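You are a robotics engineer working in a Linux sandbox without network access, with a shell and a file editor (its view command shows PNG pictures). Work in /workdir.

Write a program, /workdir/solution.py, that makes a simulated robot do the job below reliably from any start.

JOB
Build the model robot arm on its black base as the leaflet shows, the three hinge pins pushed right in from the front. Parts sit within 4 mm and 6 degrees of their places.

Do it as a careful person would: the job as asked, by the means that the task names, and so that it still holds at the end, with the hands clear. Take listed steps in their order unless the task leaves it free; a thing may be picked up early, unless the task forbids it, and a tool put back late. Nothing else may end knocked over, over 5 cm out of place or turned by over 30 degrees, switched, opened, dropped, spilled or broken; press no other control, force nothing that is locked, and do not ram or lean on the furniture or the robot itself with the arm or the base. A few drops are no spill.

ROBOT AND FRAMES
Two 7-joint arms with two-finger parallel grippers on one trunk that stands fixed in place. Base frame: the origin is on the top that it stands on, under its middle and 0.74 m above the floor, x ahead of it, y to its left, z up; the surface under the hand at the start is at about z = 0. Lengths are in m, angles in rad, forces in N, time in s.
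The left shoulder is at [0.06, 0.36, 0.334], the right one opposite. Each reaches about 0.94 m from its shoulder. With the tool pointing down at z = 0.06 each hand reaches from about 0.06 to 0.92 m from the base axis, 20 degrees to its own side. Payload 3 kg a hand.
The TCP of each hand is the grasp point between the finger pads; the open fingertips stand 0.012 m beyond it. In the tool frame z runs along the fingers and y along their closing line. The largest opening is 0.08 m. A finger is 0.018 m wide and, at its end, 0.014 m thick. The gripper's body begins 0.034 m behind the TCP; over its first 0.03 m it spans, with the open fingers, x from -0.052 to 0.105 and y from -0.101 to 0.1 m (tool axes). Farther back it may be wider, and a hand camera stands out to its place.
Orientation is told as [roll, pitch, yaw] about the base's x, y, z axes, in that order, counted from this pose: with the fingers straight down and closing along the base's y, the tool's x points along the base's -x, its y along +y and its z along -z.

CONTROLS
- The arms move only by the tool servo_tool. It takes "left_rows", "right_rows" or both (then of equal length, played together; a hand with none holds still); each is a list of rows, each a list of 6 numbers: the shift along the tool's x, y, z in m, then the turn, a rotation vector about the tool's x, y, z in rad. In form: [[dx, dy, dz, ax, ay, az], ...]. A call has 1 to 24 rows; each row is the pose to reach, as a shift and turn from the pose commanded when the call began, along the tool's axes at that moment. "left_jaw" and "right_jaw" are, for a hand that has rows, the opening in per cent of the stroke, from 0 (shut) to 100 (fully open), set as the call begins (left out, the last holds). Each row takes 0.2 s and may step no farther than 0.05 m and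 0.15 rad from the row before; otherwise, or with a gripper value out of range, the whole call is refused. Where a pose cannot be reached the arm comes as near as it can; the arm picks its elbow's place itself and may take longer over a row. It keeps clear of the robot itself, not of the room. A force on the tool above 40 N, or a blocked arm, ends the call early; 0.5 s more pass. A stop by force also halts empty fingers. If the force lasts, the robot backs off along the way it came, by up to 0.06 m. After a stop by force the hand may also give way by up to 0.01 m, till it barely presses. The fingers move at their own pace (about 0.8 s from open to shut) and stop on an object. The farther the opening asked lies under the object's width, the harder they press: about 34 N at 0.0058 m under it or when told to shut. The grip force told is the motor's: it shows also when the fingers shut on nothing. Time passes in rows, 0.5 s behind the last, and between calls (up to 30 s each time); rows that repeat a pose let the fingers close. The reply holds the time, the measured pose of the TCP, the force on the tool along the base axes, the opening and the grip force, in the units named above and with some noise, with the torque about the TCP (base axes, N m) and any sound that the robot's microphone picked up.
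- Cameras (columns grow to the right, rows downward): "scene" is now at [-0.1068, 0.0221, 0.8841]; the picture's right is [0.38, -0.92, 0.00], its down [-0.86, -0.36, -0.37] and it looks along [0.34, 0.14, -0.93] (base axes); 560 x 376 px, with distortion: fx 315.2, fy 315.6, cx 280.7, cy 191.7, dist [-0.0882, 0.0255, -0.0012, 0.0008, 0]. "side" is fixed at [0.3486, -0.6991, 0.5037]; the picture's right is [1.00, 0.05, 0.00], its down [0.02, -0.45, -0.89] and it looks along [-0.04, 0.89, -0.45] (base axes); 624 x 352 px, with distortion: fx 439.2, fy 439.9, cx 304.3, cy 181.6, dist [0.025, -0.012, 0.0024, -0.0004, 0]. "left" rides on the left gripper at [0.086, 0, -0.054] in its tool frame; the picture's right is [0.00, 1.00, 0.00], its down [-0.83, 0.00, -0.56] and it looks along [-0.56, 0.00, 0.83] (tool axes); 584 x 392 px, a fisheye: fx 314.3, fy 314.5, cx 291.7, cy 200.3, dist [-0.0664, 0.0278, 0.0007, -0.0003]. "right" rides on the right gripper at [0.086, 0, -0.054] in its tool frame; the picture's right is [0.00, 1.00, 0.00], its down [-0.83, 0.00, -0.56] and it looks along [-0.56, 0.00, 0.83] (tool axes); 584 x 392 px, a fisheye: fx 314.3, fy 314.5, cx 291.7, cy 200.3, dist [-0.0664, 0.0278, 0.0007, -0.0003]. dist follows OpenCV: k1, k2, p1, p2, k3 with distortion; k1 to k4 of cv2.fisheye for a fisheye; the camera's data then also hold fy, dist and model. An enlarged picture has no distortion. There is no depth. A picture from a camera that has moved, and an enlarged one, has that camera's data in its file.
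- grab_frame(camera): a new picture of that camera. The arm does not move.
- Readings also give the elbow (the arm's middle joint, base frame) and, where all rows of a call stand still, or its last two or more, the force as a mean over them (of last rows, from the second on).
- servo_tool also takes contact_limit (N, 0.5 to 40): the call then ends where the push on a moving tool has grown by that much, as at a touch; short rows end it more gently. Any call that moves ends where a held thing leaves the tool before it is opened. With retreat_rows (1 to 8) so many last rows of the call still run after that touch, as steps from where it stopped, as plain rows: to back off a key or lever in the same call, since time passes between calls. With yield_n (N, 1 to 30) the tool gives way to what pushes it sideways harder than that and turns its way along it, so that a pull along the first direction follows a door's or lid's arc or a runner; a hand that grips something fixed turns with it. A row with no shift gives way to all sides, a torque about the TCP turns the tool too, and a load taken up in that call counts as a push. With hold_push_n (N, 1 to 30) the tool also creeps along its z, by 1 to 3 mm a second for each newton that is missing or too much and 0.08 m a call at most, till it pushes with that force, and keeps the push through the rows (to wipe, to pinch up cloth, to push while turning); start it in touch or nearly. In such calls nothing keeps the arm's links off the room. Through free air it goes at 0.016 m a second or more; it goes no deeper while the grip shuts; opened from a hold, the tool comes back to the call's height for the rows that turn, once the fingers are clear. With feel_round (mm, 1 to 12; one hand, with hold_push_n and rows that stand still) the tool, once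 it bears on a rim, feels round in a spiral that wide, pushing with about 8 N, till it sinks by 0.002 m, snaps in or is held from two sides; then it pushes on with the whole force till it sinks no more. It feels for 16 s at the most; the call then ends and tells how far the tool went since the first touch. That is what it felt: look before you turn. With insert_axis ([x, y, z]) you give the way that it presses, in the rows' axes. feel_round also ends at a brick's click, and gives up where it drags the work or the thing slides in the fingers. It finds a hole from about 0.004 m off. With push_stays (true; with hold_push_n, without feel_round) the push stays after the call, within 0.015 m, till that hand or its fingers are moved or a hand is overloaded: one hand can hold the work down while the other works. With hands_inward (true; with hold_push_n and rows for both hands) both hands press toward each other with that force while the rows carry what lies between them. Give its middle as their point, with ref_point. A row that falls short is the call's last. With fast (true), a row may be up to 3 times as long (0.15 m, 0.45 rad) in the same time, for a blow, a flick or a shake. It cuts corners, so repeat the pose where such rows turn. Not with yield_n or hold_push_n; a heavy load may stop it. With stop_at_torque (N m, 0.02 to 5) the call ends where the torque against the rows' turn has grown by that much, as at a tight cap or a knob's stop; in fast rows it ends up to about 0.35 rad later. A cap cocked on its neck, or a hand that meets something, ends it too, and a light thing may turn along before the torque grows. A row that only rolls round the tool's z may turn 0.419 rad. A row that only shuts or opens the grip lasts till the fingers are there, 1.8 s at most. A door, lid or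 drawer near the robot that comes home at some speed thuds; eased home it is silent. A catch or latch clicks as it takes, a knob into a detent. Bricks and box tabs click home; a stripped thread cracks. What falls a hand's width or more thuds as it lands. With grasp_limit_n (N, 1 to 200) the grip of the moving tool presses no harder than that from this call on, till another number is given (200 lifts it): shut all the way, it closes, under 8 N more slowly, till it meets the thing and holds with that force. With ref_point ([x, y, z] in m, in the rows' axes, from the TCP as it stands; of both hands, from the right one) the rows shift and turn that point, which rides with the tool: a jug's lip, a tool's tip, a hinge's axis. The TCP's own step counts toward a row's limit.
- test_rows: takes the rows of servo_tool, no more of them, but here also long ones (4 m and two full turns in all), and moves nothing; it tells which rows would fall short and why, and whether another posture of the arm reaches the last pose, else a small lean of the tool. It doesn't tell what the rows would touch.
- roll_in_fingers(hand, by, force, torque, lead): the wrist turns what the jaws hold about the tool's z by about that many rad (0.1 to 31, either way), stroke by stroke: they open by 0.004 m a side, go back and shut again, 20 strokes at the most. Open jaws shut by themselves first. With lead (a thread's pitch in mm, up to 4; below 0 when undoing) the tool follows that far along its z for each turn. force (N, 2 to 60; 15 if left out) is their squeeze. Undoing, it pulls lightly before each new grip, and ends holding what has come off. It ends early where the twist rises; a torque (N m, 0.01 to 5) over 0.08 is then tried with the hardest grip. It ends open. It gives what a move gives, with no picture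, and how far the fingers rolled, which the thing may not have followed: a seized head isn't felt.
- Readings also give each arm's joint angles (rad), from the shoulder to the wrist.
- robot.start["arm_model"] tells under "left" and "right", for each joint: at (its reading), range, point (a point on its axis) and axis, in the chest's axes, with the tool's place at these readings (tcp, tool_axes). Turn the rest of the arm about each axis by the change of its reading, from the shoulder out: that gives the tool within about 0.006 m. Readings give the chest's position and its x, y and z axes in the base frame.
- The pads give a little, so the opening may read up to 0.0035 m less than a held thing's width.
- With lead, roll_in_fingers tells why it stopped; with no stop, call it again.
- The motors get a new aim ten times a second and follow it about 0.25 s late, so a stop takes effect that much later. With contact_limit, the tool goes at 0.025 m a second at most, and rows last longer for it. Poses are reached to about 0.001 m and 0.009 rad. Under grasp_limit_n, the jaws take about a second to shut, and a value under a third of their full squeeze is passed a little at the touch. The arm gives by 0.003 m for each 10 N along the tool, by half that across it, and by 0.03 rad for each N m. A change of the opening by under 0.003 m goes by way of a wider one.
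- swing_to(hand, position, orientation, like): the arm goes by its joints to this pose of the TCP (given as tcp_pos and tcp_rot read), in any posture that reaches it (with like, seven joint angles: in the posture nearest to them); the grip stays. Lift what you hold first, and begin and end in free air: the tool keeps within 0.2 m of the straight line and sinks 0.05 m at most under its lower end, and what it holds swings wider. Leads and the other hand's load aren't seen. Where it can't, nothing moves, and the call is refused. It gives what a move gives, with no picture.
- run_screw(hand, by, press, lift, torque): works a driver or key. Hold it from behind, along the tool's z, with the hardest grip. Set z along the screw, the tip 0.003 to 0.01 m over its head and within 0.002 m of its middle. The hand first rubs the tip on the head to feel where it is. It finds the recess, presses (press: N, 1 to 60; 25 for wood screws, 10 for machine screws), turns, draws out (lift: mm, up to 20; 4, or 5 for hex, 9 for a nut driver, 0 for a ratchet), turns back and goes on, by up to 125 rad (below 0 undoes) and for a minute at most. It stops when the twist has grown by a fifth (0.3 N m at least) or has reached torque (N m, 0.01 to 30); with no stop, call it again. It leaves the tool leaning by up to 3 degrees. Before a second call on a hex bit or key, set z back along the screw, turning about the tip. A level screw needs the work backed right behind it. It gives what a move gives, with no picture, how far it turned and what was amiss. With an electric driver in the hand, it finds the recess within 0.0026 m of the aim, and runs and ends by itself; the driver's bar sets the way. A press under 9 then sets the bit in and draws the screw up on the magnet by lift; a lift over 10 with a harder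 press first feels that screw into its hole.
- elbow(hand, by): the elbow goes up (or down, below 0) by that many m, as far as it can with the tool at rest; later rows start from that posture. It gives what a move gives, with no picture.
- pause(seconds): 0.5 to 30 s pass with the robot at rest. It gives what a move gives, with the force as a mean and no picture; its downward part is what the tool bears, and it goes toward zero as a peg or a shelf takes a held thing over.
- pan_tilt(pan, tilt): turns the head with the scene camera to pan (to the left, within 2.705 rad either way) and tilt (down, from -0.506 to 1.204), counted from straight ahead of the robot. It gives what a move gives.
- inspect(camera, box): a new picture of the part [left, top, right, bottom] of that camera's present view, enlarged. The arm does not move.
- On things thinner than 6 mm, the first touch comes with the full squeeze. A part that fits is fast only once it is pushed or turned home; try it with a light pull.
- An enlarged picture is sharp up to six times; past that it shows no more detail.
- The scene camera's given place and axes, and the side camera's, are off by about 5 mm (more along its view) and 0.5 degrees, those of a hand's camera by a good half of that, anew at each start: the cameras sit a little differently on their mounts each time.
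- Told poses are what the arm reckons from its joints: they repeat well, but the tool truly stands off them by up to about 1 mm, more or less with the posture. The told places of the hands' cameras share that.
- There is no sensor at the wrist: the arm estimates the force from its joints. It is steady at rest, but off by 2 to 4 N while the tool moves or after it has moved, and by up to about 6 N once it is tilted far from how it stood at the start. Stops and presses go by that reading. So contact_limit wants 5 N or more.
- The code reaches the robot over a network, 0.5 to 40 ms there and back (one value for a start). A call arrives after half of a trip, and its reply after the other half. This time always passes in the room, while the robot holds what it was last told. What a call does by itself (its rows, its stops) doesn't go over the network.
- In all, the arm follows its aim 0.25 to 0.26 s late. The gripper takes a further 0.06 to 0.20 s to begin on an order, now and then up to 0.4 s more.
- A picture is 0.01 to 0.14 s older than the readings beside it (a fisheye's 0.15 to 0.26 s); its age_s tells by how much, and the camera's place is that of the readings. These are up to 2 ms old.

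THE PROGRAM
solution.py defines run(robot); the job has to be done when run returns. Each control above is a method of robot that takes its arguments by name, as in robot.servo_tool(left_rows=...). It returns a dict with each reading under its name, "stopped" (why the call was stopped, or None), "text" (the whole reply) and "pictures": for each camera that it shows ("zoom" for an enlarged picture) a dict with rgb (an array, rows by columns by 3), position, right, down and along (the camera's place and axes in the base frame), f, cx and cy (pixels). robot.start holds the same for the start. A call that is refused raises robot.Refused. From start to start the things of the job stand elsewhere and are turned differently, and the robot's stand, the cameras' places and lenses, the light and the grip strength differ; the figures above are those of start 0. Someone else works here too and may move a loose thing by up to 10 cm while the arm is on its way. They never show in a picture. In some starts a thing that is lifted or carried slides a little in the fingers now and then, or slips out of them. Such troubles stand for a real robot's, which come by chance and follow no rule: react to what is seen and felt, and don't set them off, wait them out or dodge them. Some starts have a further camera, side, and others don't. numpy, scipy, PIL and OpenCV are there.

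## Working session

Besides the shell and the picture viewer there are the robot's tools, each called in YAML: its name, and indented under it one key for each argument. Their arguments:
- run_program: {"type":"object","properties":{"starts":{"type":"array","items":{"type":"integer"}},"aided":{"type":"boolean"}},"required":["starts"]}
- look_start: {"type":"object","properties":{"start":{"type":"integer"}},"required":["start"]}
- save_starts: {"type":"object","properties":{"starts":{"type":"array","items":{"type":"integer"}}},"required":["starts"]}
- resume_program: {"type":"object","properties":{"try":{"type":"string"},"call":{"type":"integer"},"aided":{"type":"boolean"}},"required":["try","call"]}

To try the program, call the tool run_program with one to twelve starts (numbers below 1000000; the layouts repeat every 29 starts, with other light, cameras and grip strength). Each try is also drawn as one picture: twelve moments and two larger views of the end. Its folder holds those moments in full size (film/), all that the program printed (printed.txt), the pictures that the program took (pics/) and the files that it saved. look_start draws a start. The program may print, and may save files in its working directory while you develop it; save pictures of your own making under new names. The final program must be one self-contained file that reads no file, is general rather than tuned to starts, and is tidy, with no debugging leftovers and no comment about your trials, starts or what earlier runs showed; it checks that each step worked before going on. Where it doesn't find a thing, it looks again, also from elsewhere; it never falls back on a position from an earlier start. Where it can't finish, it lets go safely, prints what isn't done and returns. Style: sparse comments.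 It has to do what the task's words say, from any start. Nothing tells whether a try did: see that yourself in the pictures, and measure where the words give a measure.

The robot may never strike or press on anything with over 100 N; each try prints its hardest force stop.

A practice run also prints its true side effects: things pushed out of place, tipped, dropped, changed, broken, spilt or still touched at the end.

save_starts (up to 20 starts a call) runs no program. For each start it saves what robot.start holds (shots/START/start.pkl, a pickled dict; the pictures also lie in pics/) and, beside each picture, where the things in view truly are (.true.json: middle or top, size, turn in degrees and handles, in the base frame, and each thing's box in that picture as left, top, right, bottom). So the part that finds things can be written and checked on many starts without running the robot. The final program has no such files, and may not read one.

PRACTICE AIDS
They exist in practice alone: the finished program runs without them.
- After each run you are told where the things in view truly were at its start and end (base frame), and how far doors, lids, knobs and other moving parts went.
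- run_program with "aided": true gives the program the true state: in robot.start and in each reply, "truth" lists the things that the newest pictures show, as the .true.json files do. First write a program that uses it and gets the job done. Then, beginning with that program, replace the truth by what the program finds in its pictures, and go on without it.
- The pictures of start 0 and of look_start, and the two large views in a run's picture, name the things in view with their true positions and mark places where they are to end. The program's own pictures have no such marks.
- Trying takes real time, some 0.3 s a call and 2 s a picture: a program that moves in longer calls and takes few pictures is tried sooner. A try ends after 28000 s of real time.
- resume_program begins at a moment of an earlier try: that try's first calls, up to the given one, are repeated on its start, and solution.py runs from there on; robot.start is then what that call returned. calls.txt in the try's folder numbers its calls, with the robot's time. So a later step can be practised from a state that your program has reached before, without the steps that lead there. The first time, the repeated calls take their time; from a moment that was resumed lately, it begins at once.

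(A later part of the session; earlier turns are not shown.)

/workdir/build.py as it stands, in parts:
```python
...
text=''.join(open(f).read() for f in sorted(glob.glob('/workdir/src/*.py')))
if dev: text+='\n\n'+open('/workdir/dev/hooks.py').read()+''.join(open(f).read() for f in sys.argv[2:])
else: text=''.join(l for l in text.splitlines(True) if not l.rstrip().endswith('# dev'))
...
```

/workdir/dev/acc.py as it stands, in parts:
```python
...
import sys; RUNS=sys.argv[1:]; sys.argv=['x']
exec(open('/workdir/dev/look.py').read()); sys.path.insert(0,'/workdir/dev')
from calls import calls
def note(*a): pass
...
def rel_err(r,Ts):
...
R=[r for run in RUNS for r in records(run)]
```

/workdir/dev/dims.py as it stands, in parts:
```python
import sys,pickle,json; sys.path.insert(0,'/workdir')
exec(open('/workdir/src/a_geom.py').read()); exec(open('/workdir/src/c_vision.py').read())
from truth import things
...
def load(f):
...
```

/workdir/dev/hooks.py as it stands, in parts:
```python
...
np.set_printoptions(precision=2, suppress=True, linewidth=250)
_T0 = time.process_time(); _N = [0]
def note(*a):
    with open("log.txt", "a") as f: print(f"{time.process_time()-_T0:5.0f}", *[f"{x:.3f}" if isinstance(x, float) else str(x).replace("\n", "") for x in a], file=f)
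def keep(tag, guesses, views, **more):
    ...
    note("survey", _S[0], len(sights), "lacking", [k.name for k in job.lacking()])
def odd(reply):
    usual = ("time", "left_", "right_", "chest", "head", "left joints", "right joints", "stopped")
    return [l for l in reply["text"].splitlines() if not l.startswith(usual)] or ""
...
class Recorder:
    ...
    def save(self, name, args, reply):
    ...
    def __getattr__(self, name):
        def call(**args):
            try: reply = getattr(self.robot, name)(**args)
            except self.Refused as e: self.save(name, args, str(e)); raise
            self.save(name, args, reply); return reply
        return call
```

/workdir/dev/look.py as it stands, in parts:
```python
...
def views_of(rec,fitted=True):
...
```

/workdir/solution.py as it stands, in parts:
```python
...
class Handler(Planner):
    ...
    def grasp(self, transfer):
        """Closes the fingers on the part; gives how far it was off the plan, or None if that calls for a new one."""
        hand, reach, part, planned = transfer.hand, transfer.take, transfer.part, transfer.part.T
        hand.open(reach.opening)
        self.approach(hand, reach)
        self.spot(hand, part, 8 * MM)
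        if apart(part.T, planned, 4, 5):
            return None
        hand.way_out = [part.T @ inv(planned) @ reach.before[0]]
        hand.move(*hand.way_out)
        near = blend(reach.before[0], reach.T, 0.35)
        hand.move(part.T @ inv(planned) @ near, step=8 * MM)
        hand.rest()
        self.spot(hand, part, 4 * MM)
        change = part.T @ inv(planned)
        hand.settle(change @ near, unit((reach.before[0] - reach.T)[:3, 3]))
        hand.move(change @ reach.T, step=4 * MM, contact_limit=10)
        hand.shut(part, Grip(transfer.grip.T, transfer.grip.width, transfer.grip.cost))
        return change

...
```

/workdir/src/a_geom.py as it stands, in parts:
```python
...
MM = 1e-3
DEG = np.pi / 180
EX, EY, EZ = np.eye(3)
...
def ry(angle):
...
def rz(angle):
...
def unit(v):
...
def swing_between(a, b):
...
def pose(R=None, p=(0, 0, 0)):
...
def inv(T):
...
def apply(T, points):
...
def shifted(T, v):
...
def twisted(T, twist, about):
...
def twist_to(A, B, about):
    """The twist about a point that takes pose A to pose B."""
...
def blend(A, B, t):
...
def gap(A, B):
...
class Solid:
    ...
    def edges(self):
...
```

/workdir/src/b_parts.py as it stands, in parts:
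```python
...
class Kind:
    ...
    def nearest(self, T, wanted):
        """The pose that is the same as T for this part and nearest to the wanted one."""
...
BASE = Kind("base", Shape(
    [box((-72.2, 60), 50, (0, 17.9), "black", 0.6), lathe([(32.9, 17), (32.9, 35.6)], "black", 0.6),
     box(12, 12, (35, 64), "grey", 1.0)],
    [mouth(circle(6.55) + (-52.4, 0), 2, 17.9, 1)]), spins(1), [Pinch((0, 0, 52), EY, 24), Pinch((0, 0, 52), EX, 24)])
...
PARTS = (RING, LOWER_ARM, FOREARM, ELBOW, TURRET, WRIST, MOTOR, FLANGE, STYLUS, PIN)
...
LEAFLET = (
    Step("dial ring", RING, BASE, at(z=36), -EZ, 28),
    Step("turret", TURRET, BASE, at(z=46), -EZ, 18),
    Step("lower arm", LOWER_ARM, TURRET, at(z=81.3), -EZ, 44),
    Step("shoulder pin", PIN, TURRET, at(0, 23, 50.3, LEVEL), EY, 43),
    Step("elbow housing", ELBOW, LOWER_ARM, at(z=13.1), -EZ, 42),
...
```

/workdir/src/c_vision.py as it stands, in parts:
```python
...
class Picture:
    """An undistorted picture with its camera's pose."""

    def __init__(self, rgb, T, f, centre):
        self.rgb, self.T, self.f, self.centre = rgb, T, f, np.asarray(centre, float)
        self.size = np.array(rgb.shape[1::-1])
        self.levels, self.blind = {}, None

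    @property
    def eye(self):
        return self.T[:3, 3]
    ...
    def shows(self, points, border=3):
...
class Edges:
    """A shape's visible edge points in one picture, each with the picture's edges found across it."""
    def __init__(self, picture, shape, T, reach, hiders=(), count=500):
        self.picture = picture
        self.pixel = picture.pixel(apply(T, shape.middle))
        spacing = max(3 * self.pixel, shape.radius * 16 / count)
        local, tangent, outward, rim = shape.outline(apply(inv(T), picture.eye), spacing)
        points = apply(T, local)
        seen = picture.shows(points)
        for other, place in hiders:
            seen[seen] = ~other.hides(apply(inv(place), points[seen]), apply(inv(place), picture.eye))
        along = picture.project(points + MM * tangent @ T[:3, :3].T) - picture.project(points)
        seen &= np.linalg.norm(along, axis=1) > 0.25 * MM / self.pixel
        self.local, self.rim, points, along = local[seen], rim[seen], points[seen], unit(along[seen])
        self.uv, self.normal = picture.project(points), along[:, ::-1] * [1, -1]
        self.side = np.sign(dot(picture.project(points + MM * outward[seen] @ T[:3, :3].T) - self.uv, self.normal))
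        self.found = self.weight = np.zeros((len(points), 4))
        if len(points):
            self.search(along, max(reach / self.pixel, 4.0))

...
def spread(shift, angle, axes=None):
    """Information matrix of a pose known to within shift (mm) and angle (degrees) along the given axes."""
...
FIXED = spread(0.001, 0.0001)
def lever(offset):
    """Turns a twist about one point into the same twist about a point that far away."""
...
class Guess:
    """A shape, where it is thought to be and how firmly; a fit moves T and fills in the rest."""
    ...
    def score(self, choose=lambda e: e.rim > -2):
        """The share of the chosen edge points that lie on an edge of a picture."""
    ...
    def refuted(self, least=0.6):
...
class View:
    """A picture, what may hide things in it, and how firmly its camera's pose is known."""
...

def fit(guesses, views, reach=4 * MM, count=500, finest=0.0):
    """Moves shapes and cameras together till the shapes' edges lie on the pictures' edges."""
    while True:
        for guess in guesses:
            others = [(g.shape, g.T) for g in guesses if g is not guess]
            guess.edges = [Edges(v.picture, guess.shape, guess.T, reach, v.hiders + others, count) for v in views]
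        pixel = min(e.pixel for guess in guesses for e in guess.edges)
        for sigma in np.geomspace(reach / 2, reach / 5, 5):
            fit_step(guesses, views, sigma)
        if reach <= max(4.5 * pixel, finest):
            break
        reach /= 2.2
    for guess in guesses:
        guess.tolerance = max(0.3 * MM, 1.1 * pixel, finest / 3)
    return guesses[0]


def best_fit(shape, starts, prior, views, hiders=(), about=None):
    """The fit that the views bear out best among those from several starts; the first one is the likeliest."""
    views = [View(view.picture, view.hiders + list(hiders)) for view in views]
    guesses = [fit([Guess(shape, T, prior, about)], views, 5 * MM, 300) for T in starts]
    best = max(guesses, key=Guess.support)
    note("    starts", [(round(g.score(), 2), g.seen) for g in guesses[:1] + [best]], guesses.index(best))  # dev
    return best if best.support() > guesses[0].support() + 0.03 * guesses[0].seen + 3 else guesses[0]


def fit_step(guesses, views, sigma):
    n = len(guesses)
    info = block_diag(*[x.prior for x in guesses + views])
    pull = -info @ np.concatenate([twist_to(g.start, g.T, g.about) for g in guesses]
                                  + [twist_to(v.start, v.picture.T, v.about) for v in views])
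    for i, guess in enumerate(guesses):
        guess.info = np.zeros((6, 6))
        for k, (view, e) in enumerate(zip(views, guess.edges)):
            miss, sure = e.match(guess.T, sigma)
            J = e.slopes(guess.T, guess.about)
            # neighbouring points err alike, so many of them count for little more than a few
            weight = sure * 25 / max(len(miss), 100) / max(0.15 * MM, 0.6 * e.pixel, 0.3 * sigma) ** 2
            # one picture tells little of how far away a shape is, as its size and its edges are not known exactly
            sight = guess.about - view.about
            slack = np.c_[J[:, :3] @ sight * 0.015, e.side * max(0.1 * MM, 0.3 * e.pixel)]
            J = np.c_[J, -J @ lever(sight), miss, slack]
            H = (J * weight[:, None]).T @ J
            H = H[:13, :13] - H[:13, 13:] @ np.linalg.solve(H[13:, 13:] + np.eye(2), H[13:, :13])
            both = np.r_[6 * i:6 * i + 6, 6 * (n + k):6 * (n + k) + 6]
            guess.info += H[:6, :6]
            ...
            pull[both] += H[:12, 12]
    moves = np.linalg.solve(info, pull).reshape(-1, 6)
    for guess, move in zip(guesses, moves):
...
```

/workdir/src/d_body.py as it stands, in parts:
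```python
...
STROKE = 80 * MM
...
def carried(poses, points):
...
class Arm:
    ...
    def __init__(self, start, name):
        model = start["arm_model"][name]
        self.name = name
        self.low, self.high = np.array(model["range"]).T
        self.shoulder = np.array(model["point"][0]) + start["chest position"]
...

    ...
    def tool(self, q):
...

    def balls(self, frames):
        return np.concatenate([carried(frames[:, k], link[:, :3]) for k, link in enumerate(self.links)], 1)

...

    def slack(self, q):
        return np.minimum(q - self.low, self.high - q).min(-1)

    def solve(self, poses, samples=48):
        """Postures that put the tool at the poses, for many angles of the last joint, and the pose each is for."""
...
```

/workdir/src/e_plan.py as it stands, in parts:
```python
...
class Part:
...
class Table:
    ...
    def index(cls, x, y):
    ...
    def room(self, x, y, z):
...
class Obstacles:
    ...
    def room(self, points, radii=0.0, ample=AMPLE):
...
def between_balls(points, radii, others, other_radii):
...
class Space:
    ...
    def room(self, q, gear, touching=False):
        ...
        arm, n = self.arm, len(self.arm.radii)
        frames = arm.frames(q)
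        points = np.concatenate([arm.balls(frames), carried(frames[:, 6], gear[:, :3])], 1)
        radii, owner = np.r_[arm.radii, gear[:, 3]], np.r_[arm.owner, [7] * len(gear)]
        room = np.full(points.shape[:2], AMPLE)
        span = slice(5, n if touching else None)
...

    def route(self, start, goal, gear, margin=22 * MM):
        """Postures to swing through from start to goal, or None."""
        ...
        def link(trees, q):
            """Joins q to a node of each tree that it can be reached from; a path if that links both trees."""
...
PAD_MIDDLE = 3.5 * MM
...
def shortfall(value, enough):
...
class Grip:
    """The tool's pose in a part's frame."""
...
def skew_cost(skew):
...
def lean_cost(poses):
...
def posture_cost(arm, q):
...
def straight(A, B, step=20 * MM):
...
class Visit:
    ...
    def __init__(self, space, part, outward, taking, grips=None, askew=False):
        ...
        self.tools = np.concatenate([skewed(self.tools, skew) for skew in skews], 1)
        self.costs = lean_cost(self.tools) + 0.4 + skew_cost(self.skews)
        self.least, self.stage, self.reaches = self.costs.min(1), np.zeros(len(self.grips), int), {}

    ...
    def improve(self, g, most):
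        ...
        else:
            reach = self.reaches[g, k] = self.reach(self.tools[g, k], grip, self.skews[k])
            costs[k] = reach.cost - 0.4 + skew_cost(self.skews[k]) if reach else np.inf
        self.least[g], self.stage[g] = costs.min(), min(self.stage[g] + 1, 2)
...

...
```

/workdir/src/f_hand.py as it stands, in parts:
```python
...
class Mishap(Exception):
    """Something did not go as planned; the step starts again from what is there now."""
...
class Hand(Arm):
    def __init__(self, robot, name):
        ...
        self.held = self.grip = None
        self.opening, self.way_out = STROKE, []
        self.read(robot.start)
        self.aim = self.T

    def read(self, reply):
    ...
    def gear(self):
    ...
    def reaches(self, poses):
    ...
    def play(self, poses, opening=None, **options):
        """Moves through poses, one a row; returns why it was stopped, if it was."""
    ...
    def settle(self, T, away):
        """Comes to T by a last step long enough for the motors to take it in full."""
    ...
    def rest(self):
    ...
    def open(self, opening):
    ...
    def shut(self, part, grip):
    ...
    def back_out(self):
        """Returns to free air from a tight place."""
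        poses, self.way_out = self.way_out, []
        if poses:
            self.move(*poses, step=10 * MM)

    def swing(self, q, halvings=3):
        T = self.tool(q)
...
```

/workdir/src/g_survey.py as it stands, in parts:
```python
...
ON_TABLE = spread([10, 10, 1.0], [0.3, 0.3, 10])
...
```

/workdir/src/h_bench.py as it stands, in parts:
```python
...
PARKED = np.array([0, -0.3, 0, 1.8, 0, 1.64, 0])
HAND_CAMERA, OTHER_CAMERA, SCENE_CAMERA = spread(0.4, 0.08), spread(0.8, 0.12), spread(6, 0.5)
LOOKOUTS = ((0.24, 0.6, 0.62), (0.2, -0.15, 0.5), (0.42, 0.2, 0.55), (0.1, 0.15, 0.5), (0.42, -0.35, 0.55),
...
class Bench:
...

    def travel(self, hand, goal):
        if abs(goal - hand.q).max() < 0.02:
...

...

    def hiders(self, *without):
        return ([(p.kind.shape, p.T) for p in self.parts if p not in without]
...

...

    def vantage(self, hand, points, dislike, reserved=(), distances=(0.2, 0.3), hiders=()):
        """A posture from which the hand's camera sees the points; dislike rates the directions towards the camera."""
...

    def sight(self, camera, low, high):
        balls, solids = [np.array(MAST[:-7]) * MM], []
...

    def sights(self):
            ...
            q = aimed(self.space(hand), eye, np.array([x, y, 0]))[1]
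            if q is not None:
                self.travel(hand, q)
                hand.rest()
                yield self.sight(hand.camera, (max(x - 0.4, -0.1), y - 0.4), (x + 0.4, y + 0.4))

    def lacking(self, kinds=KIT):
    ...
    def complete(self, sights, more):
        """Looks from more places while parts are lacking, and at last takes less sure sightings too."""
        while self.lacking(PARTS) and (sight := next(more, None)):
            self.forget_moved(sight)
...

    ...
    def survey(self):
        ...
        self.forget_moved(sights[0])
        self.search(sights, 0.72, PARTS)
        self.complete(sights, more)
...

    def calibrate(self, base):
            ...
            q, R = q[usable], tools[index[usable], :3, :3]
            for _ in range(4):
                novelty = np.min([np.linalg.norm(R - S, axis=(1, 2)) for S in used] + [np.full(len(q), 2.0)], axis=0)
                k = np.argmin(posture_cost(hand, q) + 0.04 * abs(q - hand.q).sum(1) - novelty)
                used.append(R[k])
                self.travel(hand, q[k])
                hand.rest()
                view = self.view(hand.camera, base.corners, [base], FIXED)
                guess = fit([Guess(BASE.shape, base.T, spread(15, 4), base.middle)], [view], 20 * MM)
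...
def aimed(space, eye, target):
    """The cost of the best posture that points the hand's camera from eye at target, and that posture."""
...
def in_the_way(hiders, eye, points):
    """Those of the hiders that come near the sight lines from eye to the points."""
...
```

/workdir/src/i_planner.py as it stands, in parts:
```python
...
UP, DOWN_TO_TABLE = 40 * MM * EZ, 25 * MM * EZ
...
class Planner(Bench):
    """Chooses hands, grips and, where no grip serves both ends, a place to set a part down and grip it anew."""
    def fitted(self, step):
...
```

```bash
cd /workdir; cat > dev/ed.py <<'EOF'
def sub(path, a, b, every=False):
    path='/workdir/'+path; s=open(path).read(); assert s.count(a)==1 or every and s.count(a), (path,a,s.count(a)); open(path,'w').write(s.replace(a,b))
def between(path, a, b, new):
    """replaces from a up to (not including) b"""
    path='/workdir/'+path; s=open(path).read(); i=s.index(a); j=s.index(b,i+1) if b else len(s); open(path,'w').write(s[:i]+new+s[j:])
EOF
python - <<'EOF'
import sys; sys.path.insert(0,'/workdir/dev')
from ed import *
# vision: foreseen views, equations
sub('src/c_vision.py','''    """An undistorted picture with its camera's pose."""
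''','''    """An undistorted picture with its camera's pose; one that is only planned has no colours."""
''')
sub('src/c_vision.py','''        self.found = self.weight = np.zeros((len(points), 4))
        if len(points):
''','''        self.found, self.weight = np.zeros((len(points), 1)), np.ones((len(points), 1))
        if len(points) and picture.rgb.size:
''')
between('src/c_vision.py','def fit(guesses','def best_fit','''def trace(guesses, views, reach, count):
    for guess in guesses:
        others = [(g.shape, g.T) for g in guesses if g is not guess]
        guess.edges = [Edges(v.picture, guess.shape, guess.T, reach, v.hiders + others, count) for v in views]


def fit(guesses, views, reach=4 * MM, count=500, finest=0.0):
    """Moves shapes and cameras together till the shapes' edges lie on the pictures' edges."""
    while True:
        trace(guesses, views, reach, count)
        pixel = min(e.pixel for guess in guesses for e in guess.edges)
        for sigma in np.geomspace(reach / 2, reach / 5, 5):
            moves = np.linalg.solve(*equations(guesses, views, sigma)).reshape(-1, 6)
            for guess, move in zip(guesses, moves):
                guess.T = twisted(guess.T, move, guess.about)
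            for view, move in zip(views, moves[len(guesses):]):
                view.picture.T = twisted(view.picture.T, move, view.about)
        if reach <= max(4.5 * pixel, finest):
            break
        reach /= 2.2
    for guess in guesses:
        guess.tolerance = max(0.3 * MM, 1.1 * pixel, finest / 3)
    return guesses[0]


''')
sub('src/c_vision.py','''def fit_step(guesses, views, sigma):
''','''def equations(guesses, views, sigma):
    """The normal equations for small moves of all shapes and cameras."""
''')
sub('src/c_vision.py','sight * 0.015, e.side * max(0.1 * MM','sight * 0.004, e.side * max(0.15 * MM')
between('src/c_vision.py','    moves = np.linalg.solve(info, pull)',None,'''    return info, pull
''')
# body: balls per posture
between('src/d_body.py','    def balls(self','    def slack','''    def balls(self, q, gear):
        """Middles (postures, balls) and radii of the balls of the arm and of the gear on its tool."""
        frames = self.frames(q)
        middles = [carried(frames[:, k], link[:, :3]) for k, link in enumerate(self.links)]
        return np.concatenate(middles + [carried(frames[:, 6], gear[:, :3])], 1), np.r_[self.radii, gear[:, 3]]

    def filled(self, q, gear, margin=10 * MM):
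        middles, radii = self.balls(q, gear)
        return np.vstack([np.c_[middles.reshape(-1, 3), np.tile(radii + margin, len(middles))], self.foot])

''')
sub('src/d_body.py','''        self.name = name
''','''        self.name, self.shunned = name, []
''')
sub('src/e_plan.py','''        frames = arm.frames(q)
        points = np.concatenate([arm.balls(frames), carried(frames[:, 6], gear[:, :3])], 1)
        radii, owner = np.r_[arm.radii, gear[:, 3]], np.r_[arm.owner, [7] * len(gear)]
''','''        (points, radii), owner = arm.balls(q, gear), np.r_[arm.owner, [7] * len(gear)]
''')
sub('src/e_plan.py','''        self.costs = lean_cost(self.tools) + 0.4 + skew_cost(self.skews)
''','''        self.extra = np.broadcast_to(skew_cost(self.skews), self.tools.shape[:2])
        for T in space.arm.shunned:
            off = self.tools - T
            self.extra = self.extra + 1.5 * np.exp(-(off[..., :3, :3] ** 2).sum((2, 3)) / 0.4 - (off[..., 3] ** 2).sum(2) / 0.002)
        self.costs = lean_cost(self.tools) + 0.4 + self.extra
''')
sub('src/e_plan.py','reach.cost - 0.4 + skew_cost(self.skews[k]) if','reach.cost - 0.4 + self.extra[g, k] if')
sub('src/f_hand.py','''        self.opening, self.way_out = STROKE, []
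''','''        self.opening, self.way_out, self.reach = STROKE, [], None
''')
sub('src/h_bench.py','spread(0.4, 0.08), spread(0.8, 0.12), spread(6, 0.5)','spread(0.4, 0.08), spread(1.5, 0.2), spread(6, 0.5)')
between('src/h_bench.py','    def travel(self','    def hiders','''    def swings(self, hand, goal):
        """Tries to bring the arm to a posture; tells whether it got there."""
        space = self.space(hand)
        for margin in (22 * MM, 14 * MM, 7 * MM, 3 * MM):
            try:
                for q in space.route(hand.q, goal, hand.gear, margin) or ():
                    hand.swing(q)
            except self.robot.Refused as refusal:
                note("refused", refusal, hand.name, hand.q.round(3).tolist(), q.round(3).tolist(), self.other(hand).q.round(3).tolist(), hand.held and (hand.held.kind.name, hand.grip.T.round(4).tolist()))  # dev
                space.shy += 8 * MM
            if gap(hand.T, hand.tool(goal))[0] < 10 * MM and abs(goal - hand.q).max() < 0.5:
                return True
        note("no route", hand.name, hand.q.round(3).tolist(), goal.round(3).tolist(), self.other(hand).q.round(3).tolist())  # dev
        return False

    def travel(self, hand, goal):
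        if abs(goal - hand.q).max() > 0.02 and not self.swings(hand, goal):
            other = self.other(hand)
            if not other.way_out:
                self.make_way(other, hand.filled(np.linspace(hand.q, goal, 8), hand.gear, 40 * MM))
            if not self.swings(hand, goal):
                raise Mishap(f"no way for the {hand.name} arm")

    def make_way(self, hand, reserved):
        """Parks the hand where it leaves most room to the reserved balls, unless it is clear of them already."""
        q = np.array([hand.q] + [PARKED + [angle, lean, 0, lean, 0, 0, 0]
                                 for angle in np.arange(-1.8, 1.9, 0.2) for lean in (-0.3, 0, 0.3)])
        gaps = between_balls(*hand.balls(q, hand.gear), reserved[:, :3], reserved[:, 3])
        costs = 5 * shortfall(gaps[:, 10:].min(1), 60 * MM) + 2 * shortfall(gaps[:, 2:10], 45 * MM).sum(1)
        costs[1:] += 0.3 + 8 * shortfall(self.space(hand).room(q[1:], hand.gear).min(1), 20 * MM)
        for k in np.argsort(costs + 0.15 * abs(q - hand.q).sum(1))[:3]:
            if k == 0 or self.swings(hand, q[k]):
                return

''')
between('src/h_bench.py','    def vantage(self','    def sight(self','''    def vantage(self, hand, middle, dislike, reserved=()):
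        """The cost of the best posture for a look at middle, and that posture; dislike rates the camera's place."""
        space = self.space(hand, *reserved)
        blockers = np.vstack([space.others, hand.column])
        options = []
        for e in np.arange(8, 90, 16) * DEG:
            for a in np.linspace(0, 2 * np.pi, int(20 * np.cos(e)) + 2)[1:]:
                way = rz(a) @ ry(-e) @ EX
                sight = middle + np.outer(np.linspace(0.04, 0.22, 10), way)
                if between_balls(sight, 0, blockers[:, :3], blockers[:, 3]).min() > 0 and self.table.room(*sight.T).min() > 5 * MM:
                    cost = dislike(sight[-1])
                    options += [(cost, sight[-1]), (cost + 0.25, middle + 0.31 * way)]
        best = (np.inf, None)
        for cost, eye in sorted(options, key=lambda option: option[0]):
            if cost + 0.3 > best[0]:
                break
            extra, q = aimed(space, eye, middle)
            best = min(best, (cost + extra, q), key=lambda b: b[0])
        return best

    def planned_view(self, eye, points, parts):
        middle = points.mean(0)
        size = np.linalg.norm(points - middle, axis=1).max() / np.linalg.norm(middle - eye)
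        picture = Picture(np.zeros((580, 580, 0)), pose(swing_between(EZ, unit(middle - eye)), eye), 280 / size, (290, 290))
        return View(picture, in_the_way(self.hiders(*parts), eye, points), OTHER_CAMERA)

''')
sub('src/h_bench.py','''            for _ in range(4):
                novelty = np.min([np.linalg.norm(R - S, axis=(1, 2)) for S in used] + [np.full(len(q), 2.0)], axis=0)
                k = np.argmin(posture_cost(hand, q) + 0.04 * abs(q - hand.q).sum(1) - novelty)
                used.append(R[k])
                self.travel(hand, q[k])
                hand.rest()
''','''            for _ in range(4 if len(q) else 0):
                novelty = np.min([np.linalg.norm(R - S, axis=(1, 2)) for S in used] + [np.full(len(q), 2.0)], axis=0)
                k = np.argmin(posture_cost(hand, q) + 0.04 * abs(q - hand.q).sum(1) - novelty)
                used.append(R[k])
                if not self.swings(hand, q[k]):
                    continue
                hand.rest()
''')
sub('src/h_bench.py','''            if q is not None:
                self.travel(hand, q)
                hand.rest()
                yield''','''            if q is not None and self.swings(hand, q):
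                hand.rest()
                yield''')
sub('src/h_bench.py','self.search(sights, 0.72, PARTS)','self.search(sights, 0.72, (BASE, *PARTS))')
sub('src/h_bench.py','while self.lacking(PARTS) and','while self.lacking((BASE, *PARTS)) and')
sub('dev/hooks.py','''print(f"{time.process_time()-_T0:5.0f}",''','''print(f"{time.process_time()-_T0:3.0f}/{(time.time()-_W0)/60:.1f}",''')
sub('dev/hooks.py','_N = [0]','_N = [0]; _W0 = time.time(); _TRUTH = [[]]')
sub('dev/hooks.py','''            self.save(name, args, reply); return reply''','''            if reply.get("truth"): _TRUTH[0] = reply["truth"] + _TRUTH[0][:40]
            self.save(name, args, reply); return reply''')
sub('dev/hooks.py','''def odd(reply):''','''def wrong(*parts):
    e = []
    for p in parts:
        c = [np.array(t["centre"]) - p.middle for t in _TRUTH[0][:18] if t["name"].endswith(p.kind.name)]
        if not c: return ""
        e.append(min(c, key=np.linalg.norm) * 1e3)
    return "wrong %s" % np.round(e[0] - sum(e[1:]), 1)
def odd(reply):''')
EOF
cat > src/j_handler.py <<'EOF'


# ---------------------------------------------------------------- taking, fitting and checking parts

SLIDES = [(x, z, angle) for angle in (0, -9, 9, -18, 18, -28, 28) for x, z in ((0, 0), (0, 7), (7, 0), (-7, 0), (0, -7))]
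OFFSETS = np.array([(0, 0), (0, 0), (1, 0), (-1, 0), (0, 1), (0, -1)]) * 1.4 * MM
HOVER, STAGE = 6 * MM, 17 * MM
ON_MODEL = spread(1.5, 1.2)


def apart(A, B, shift, angle):
    return any(np.greater(gap(A, B), (shift * MM, angle * DEG)))


def corners_of(parts):
    return np.vstack([part.corners for part in parts])


def doubt(guesses, views, step):
    """How far a held part may be off its host's mouth for all that the views tell."""
    held, host = guesses = [Guess(g.shape, g.T, g.prior, g.about) for g in guesses]
    trace(guesses, views, MM, 200)
    way = host.T[:3, :3] @ step.way
    tip = held.T[:3, 3] + way * (held.shape.corners @ (way @ held.T[:3, :3])).max()
    J = np.hstack([lever(tip - held.about), -lever(tip - host.about)])
    along = np.outer(way, way)
    W = block_diag(np.eye(3) - 0.7 * along, 25 * MM * (np.eye(3) - step.kind.round * along)) @ J
    return np.sqrt(np.trace(W @ np.linalg.inv(equations(guesses, views, MM)[0])[:12, :12] @ W.T))


class Handler(Planner):
    def approach(self, hand, reach):
        """Brings the hand to the start of a reach, with the other arm out of its way."""
        hand.reach = reach
        self.make_way(self.other(hand), self.swept(hand))
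        self.travel(hand, reach.trail[0])
        self.assure(hand, [*reach.before, reach.T, *reach.after])
        hand.rest()

    def swept(self, hand, margin=10 * MM):
        return hand.filled(np.vstack([hand.reach.trail[::3], hand.reach.trail[-1]]), hand.gear, margin)

    def assure(self, hand, poses):
        """Makes sure that the robot will let the hand through these poses."""
        if not hand.reaches(poses):
            self.make_way(self.other(hand), self.swept(hand, 45 * MM))
            if not hand.reaches(poses):
                raise Mishap(f"the {hand.name} arm cannot follow its path")

    def lose(self, part):
        self.parts.remove(part)
        raise Mishap(f"the {part.kind.name} is not where it should be")

    def spot(self, hand, part, reach):
        view = self.view(hand.camera, part.corners, [part], FIXED)
        guess = fit([Guess(part.kind.shape, part.T, ON_MODEL if part.step else ON_TABLE)], [view], reach)
        note("  spot", guess.score(), guess.seen, twist_to(part.T, guess.T, part.middle) * 1e3)  # dev
        keep("pick", [guess], [view], hand=hand.T)  # dev
        if guess.refuted():
            self.refuted.append(part)
            self.lose(part)
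        part.T = guess.T
        return view

    def examine(self, part):
        """Looks at a part from the side to tell its ends and faces apart."""
        side = unit(np.cross(part.T[:3, 0], EZ))

        def dislike(eye):
            way, view = unit(eye - part.middle), self.planned_view(eye, part.corners, [part])
            seen, whole = (len(Edges(view.picture, part.kind.shape, part.T, MM, hiders).local) for hiders in (view.hiders, ()))
            return 6 * (abs(way @ side) - 0.7) ** 2 + 6 * (way[2] - 0.7) ** 2 + 5 * (1 - seen / whole)

        _, q, hand = min(((*self.vantage(hand, part.middle, dislike), hand) for hand in self.hands), key=lambda v: v[0])
        part.examined = True
        if q is not None:
            self.travel(hand, q)
            hand.rest()
            view = self.spot(hand, part, 8 * MM)
            guesses = [fit([Guess(part.kind.shape, part.T @ twin, ON_TABLE)], [view], 4 * MM, 1500) for twin in part.kind.twins]
            note("  twins", [(round(g.score(), 2), round(g.score(lambda e: e.rim >= 0), 2)) for g in guesses])  # dev
            keep("twins", [max(guesses, key=Guess.support)], [view], hand=hand.T)  # dev
            part.T = max(guesses, key=lambda guess: guess.score() + guess.score(lambda e: e.rim >= 0)).T

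    def grasp(self, transfer):
        """Closes the fingers on the part; gives how it lay against the plan, or None if that calls for a new one."""
        hand, reach, part, planned = transfer.hand, transfer.take, transfer.part, transfer.part.T
        hand.open(reach.opening)
        self.approach(hand, reach)
        self.spot(hand, part, 8 * MM)
        if apart(part.T, planned, 4, 5):
            return None
        near = blend(reach.before[0], reach.T, 0.35)
        hand.way_out = [part.T @ inv(planned) @ reach.before[0]]
        hand.move(hand.way_out[0], part.T @ inv(planned) @ near, step=8 * MM)
        hand.rest()
        self.spot(hand, part, 4 * MM)
        change = part.T @ inv(planned)
        hand.settle(change @ near, unit((reach.before[0] - reach.T)[:3, 3]))
        hand.move(change @ reach.T, step=4 * MM, contact_limit=10)
        hand.shut(part, transfer.grip)
        return change

    def pick(self, transfer):
        change = self.grasp(transfer)
        if change is not None:
            transfer.hand.way_out = [change @ T for T in transfer.take.after]
            transfer.hand.back_out()
        return change is not None

    def snap(self, hand, camera, parts, border=8 * MM):
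        """A view of the part in the hand and, if there is one, of its host."""
        if not hand.holds:
            raise Mishap(f"the {hand.held.kind.name} has left the fingers")
        return self.view(camera, corners_of(parts), parts, HAND_CAMERA if camera is hand.camera else OTHER_CAMERA, border)

    def measure(self, hand, parts, views, thorough=False):
        """Fits the held part and its host to the views, with a search for slides in the fingers if need be."""
        part, *hosts = parts
        axes, pads = hand.T[:3, :3], apply(hand.T, PAD_MIDDLE * EZ)
        in_fingers, start = spread([1.5, 0.4, 1.5], [0.6, 2.5, 0.6], axes), part.T
        for search in (True,) if thorough else (False, True):
            fresh = [View(view.picture, view.hiders, view.prior) for view in views]
            if search:
                starts = [twisted(part.T, np.r_[axes @ (x, 0, z) * MM, axes[:, 1] * angle * DEG], pads) for x, z, angle in SLIDES]
                start = best_fit(part.kind.shape, starts, in_fingers, fresh, [(p.kind.shape, p.T) for p in hosts], pads).T
            guesses = [Guess(part.kind.shape, start, in_fingers, pads)] + [Guess(p.kind.shape, p.T, ON_MODEL) for p in hosts]
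            fit(guesses, fresh, 5 * MM)
            if not guesses[0].refuted(0.72):
                break
        note("  align", [(round(g.score(), 2), g.seen) for g in guesses], "held", np.kron(np.eye(2), axes.T) @ twist_to(part.T, guesses[0].T, pads) * 1e3, "host", hosts and twist_to(hosts[0].T, guesses[1].T, hosts[0].middle) * 1e3, wrong(*[Part(p.kind, g.T) for p, g in zip(parts, guesses)]))  # dev
        keep("align " + part.kind.name, guesses, fresh, hand=hand.T)  # dev
        return guesses

    def accept(self, hand, parts, guesses):
        if any(guess.refuted(0.5) for guess in guesses):
            raise Mishap(f"the {hand.held.kind.name} or its seat does not look as it should")
        for part, guess in zip(parts, guesses):
            part.T = guess.T
        hand.grip = Grip(inv(hand.held.T) @ hand.T, hand.grip.width, hand.grip.cost)

    def sits_as_planned(self, transfer):
        hand, parts = transfer.hand, [transfer.part]
        self.accept(hand, parts, self.measure(hand, parts, [self.snap(hand, hand.camera, parts, 18 * MM)], True))
        return not apart(hand.grip.T, transfer.grip.T, 3.5, 4)

    def align(self, hand, step, looks):
        """Measures the held part against its host with its own camera, and with the other from where it helps most."""
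        parts, other = [hand.held, self.host(step)], self.other(hand)
        points = corners_of(parts)
        views = [self.snap(hand, hand.camera, parts)]
        guesses = self.measure(hand, parts, views)
        while len(views) <= looks or len(views) < 3 and doubt(guesses, views, step) > 0.55 * MM:
            cost, q = self.vantage(other, (points.min(0) + points.max(0)) / 2,
                                   lambda eye: 3 / MM * doubt(guesses, views + [self.planned_view(eye, points, parts)], step),
                                   [self.swept(hand)])
            note("  vantage", cost, "doubt", doubt(guesses, views, step) / MM)  # dev
            if q is None or not self.swings(other, q):
                break
            other.open(STROKE)
            views.append(self.snap(hand, other.camera, parts))
            guesses = self.measure(hand, parts, views)
        note("  doubt", doubt(guesses, views, step) / MM)  # dev
        self.accept(hand, parts, guesses)

    def seat_pose(self, hand, step, short):
        """The tool's pose that has the held part that far short of its place."""
        return shifted(step.kind.nearest(self.goal(step), hand.held.T) @ hand.grip.T, -short * self.way(step))

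    def short(self, part, step):
        return (self.goal(step)[:3, 3] - part.T[:3, 3]) @ self.way(step)

    def cameras(self, hand, points):
        """The hands' cameras that have the points in view, this hand's first."""
        other = self.other(hand).camera
        return [hand.camera] + [other] * bool(other.shows(points).mean() > 0.6 and np.linalg.norm(other.eye - points[0]) < 0.45)

    def push_home(self, hand, step):
        """Slides the held part in, by stages where the model could be pushed over; tells whether it got home."""
        parts, way, stalls = [hand.held, self.host(step)], self.way(step), 0
        level = abs(way[2]) < 0.5
        while stalls < 2:
            before = self.short(hand.held, step)
            left = before - STAGE if level and before > STAGE + 3 * MM else -1.5 * MM
            stopped = hand.play(straight(hand.aim, shifted(hand.aim, (before - left) * way), 2.5 * MM),
                                contact_limit=5 if level else 5 + 2 * stalls)
            if level or not hand.holds:
                hand.rest()
                view = self.snap(hand, self.cameras(hand, corners_of(parts))[-1], parts)
                self.accept(hand, parts, self.measure(hand, parts, [view]))
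            now = self.short(hand.held, step)
            note("  short", now * 1e3, "push", hand.force @ way, wrong(*parts))  # dev
            if now < (1.2 + stalls) * MM:
                return True
            stalls += int(now > before - 3 * MM or now > left + 3.5 * MM and not stopped)
        return False

    def seat(self, hand, step):
        """Lines the held part up before its seat and slides it in, a little to each side if it will not go."""
        start, across = hand.aim, self.host(step).T[:3, :3] @ np.eye(3)[abs(step.way) < 0.5].T
        for attempt, offset in enumerate(OFFSETS):
            for _ in range(3):
                hover = self.seat_pose(hand, step, step.depth + HOVER)
                hand.way_out = [hover, start]
                hand.move(hover, step=5 * MM, contact_limit=10)
                hand.rest()
                self.align(hand, step, 1 + (attempt == 1))
                if not apart(hover, self.seat_pose(hand, step, step.depth + HOVER), 4, 4):
                    break
            self.assure(hand, [self.seat_pose(hand, step, 0)] + [self.seat_pose(hand, step, 0) @ inv(hand.reach.T) @ hand.reach.after[0]])
            hand.settle(shifted(self.seat_pose(hand, step, step.depth + 2.5 * MM), across @ offset), -self.way(step))
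            if self.push_home(hand, step):
                return
            hand.move(shifted(hand.aim, (self.short(hand.held, step) - step.depth - HOVER) * self.way(step)), step=4 * MM)
        raise Mishap(f"the {step.title} does not go in")

    def release(self, hand, way_out):
        hand.way_out = [hand.aim @ inv(hand.reach.T) @ T for T in way_out]
        hand.open(hand.reach.opening)
        hand.back_out()

    def insert(self, transfer):
        hand, step = transfer.hand, transfer.goal.step
        self.approach(hand, transfer.put)
        if self.sits_as_planned(transfer):
            self.seat(hand, step)
            hand.held.step = step
            self.release(hand, transfer.put.after)
            hand.open(STROKE)
            self.check([step], self.cameras(hand, transfer.part.corners))

    def set_down(self, transfer):
        hand, part = transfer.hand, transfer.part
        self.approach(hand, transfer.put)
        if not self.sits_as_planned(transfer):
            return
        goal = part.kind.nearest(transfer.goal.T, part.T)
        T = goal @ hand.grip.T
        hand.way_out = [shifted(T, DOWN_TO_TABLE), hand.aim]
        hand.move(hand.way_out[0])
        hand.settle(shifted(T, 7 * MM * EZ), EZ)
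        for _ in range(3):
            if hand.T[2, 3] > T[2, 3] + MM:
                hand.play(straight(hand.aim, shifted(T, -2 * MM * EZ), 1.5 * MM), contact_limit=5)
        part.moves += 1
        self.release(hand, transfer.put.after)
        part.T = goal

    def check(self, steps, cameras):
        """Measures fitted parts against their hosts; one that is gone counts as not fitted."""
        parts = list(dict.fromkeys(p for step in steps for p in (self.host(step), self.fitted(step))))
        views = [self.view(camera, corners_of(parts), parts, OTHER_CAMERA) for camera in cameras]
        guesses = [Guess(p.kind.shape, p.T, spread(1, 1)) for p in parts]
        fit(guesses, views, 4 * MM)
        keep("after " + steps[-1].title, guesses, views)  # dev
        for part, guess in zip(parts, guesses):
            part.T = guess.T
        for step in steps:
            part = self.fitted(step)
            home = step.kind.nearest(self.goal(step), part.T)
            starts = [part.T] + [shifted(home, -self.way(step) * s) for s in np.arange(0, step.depth, 6 * MM)]
            guess = best_fit(step.kind.shape, starts, ON_MODEL, views, [(p.kind.shape, p.T) for p in parts if p is not part])
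            part.T = guess.T
            note("  check", step.title, guess.score(), guess.seen, "rel", twist_to(step.place, step.kind.nearest(inv(self.host(step).T) @ part.T, step.place), step.place[:3, 3]) * 1e3, wrong(part, self.host(step)))  # dev
            if guess.refuted(0.45):
                self.lose(part)
EOF
python - <<'EOF'
import sys; sys.path.insert(0,'/workdir/dev')
from ed import *
sub('src/f_hand.py','''        if poses:
            self.move(*poses, step=10 * MM)
''','''        if poses:
            self.move(*poses, step=10 * MM)
        self.reach = None
''')
sub('src/k_job.py','''            hand.rest()
            if not hand.holds:''','''            hand.rest()
            hand.shunned += [hand.reach.T] if hand.reach else []
            if not hand.holds:''')
sub('src/j_handler.py','''        if apart(part.T, planned, 4, 5):
            return None''','''        if apart(part.T, planned, 4, 5):
            return hand.back_out()''')
EOF
python build.py dev; export OMP_NUM_THREADS=1 OPENBLAS_NUM_THREADS=1; cat > /tmp/a.py <<'EOF'
exec(open('/workdir/dev/acc.py').read())
j=Planner(type('R',(),dict(start=pickle.load(open('/workdir/shots/1/start.pkl','rb')))))
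for r in R:
    if not r['tag'].startswith('align') or len(r['guesses'])<2 or r['i']>47: continue
    vs=views_of(r); vs[1].prior=OTHER_CAMERA
    gs=[Guess(NAMES[g[0]].shape,g[2],g[3],g[4]) for g in r['guesses']]
    st=[s for s in LEAFLET if s.kind.name==r['guesses'][0][0] and s.host.name==r['guesses'][1][0]][0]
    t=time.time(); d=doubt(gs,vs[:1],st)*1e3,doubt(gs,vs,st)*1e3; t=time.time()-t
    print(r['i'],st.title,np.round(d,2),rel_err(r,[g.T for g in gs]).round(1),round(t,3))
EOF
python /tmp/a.py 026_start1
```

```text
2353 lines
12 dial ring [0.93 0.55] [-0.2  0.1  0.2] 0.043
13 dial ring [0.86 0.52] [-0.3  0.5  0.4] 0.029
14 dial ring [0.81 0.48] [-1.1  0.7 -0.2] 0.027
18 turret [0.98 0.51] [-0.1  1.  -1. ] 0.029
19 turret [0.82 0.42] [ 0.4  0.9 -0.8] 0.032
20 turret [0.73 0.36] [-0.5  0.6 -0.6] 0.029
24 lower arm [3.14 1.2 ] [1.9 0.9 0.4] 0.031
25 lower arm [1.43 0.55] [2.7 0.8 1.6] 0.028
26 lower arm [1.4  0.55] [3.5 1.5 1.8] 0.03
27 lower arm [1.68 0.73] [ 0.2 -0.4 -0.1] 0.031
31 shoulder pin [1.97 0.8 ] [-0.2 -0.3 -0. ] 0.051
32 shoulder pin [1.66 0.48] [-0.2 -0.7 -0.2] 0.028
33 shoulder pin [1.66 0.48] [-0.3 -1.2  0.4] 0.026
34 shoulder pin [1.94 0.76] [-0.3  0.2  0.3] 0.026
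35 shoulder pin [3.31 1.44] [-0.2 -0.3 -0.3] 0.03
36 shoulder pin [3.8  2.79] [0.  1.2 1.3] 0.027
40 elbow housing [3.51 1.7 ] [-4.9 -0.6  1.7] 0.025
41 elbow housing [3.53 1.88] [-0.4 -0.8 -0. ] 0.025
42 elbow housing [3.51 1.69] [-5.5 -1.4  2.2] 0.029
43 elbow housing [3.54 1.88] [-0.4 -0.8 -0.8] 0.026
44 elbow housing [3.5  1.72] [-4.9 -0.4  2.4] 0.025
45 elbow housing [2.91 1.53] [-4.7 -1.   2.1] 0.023
46 elbow housing [2.9  1.54] [-5.6 -0.6  2.1] 0.029
47 elbow housing [2.91 1.54] [-4.7 -1.   1.7] 0.024
```

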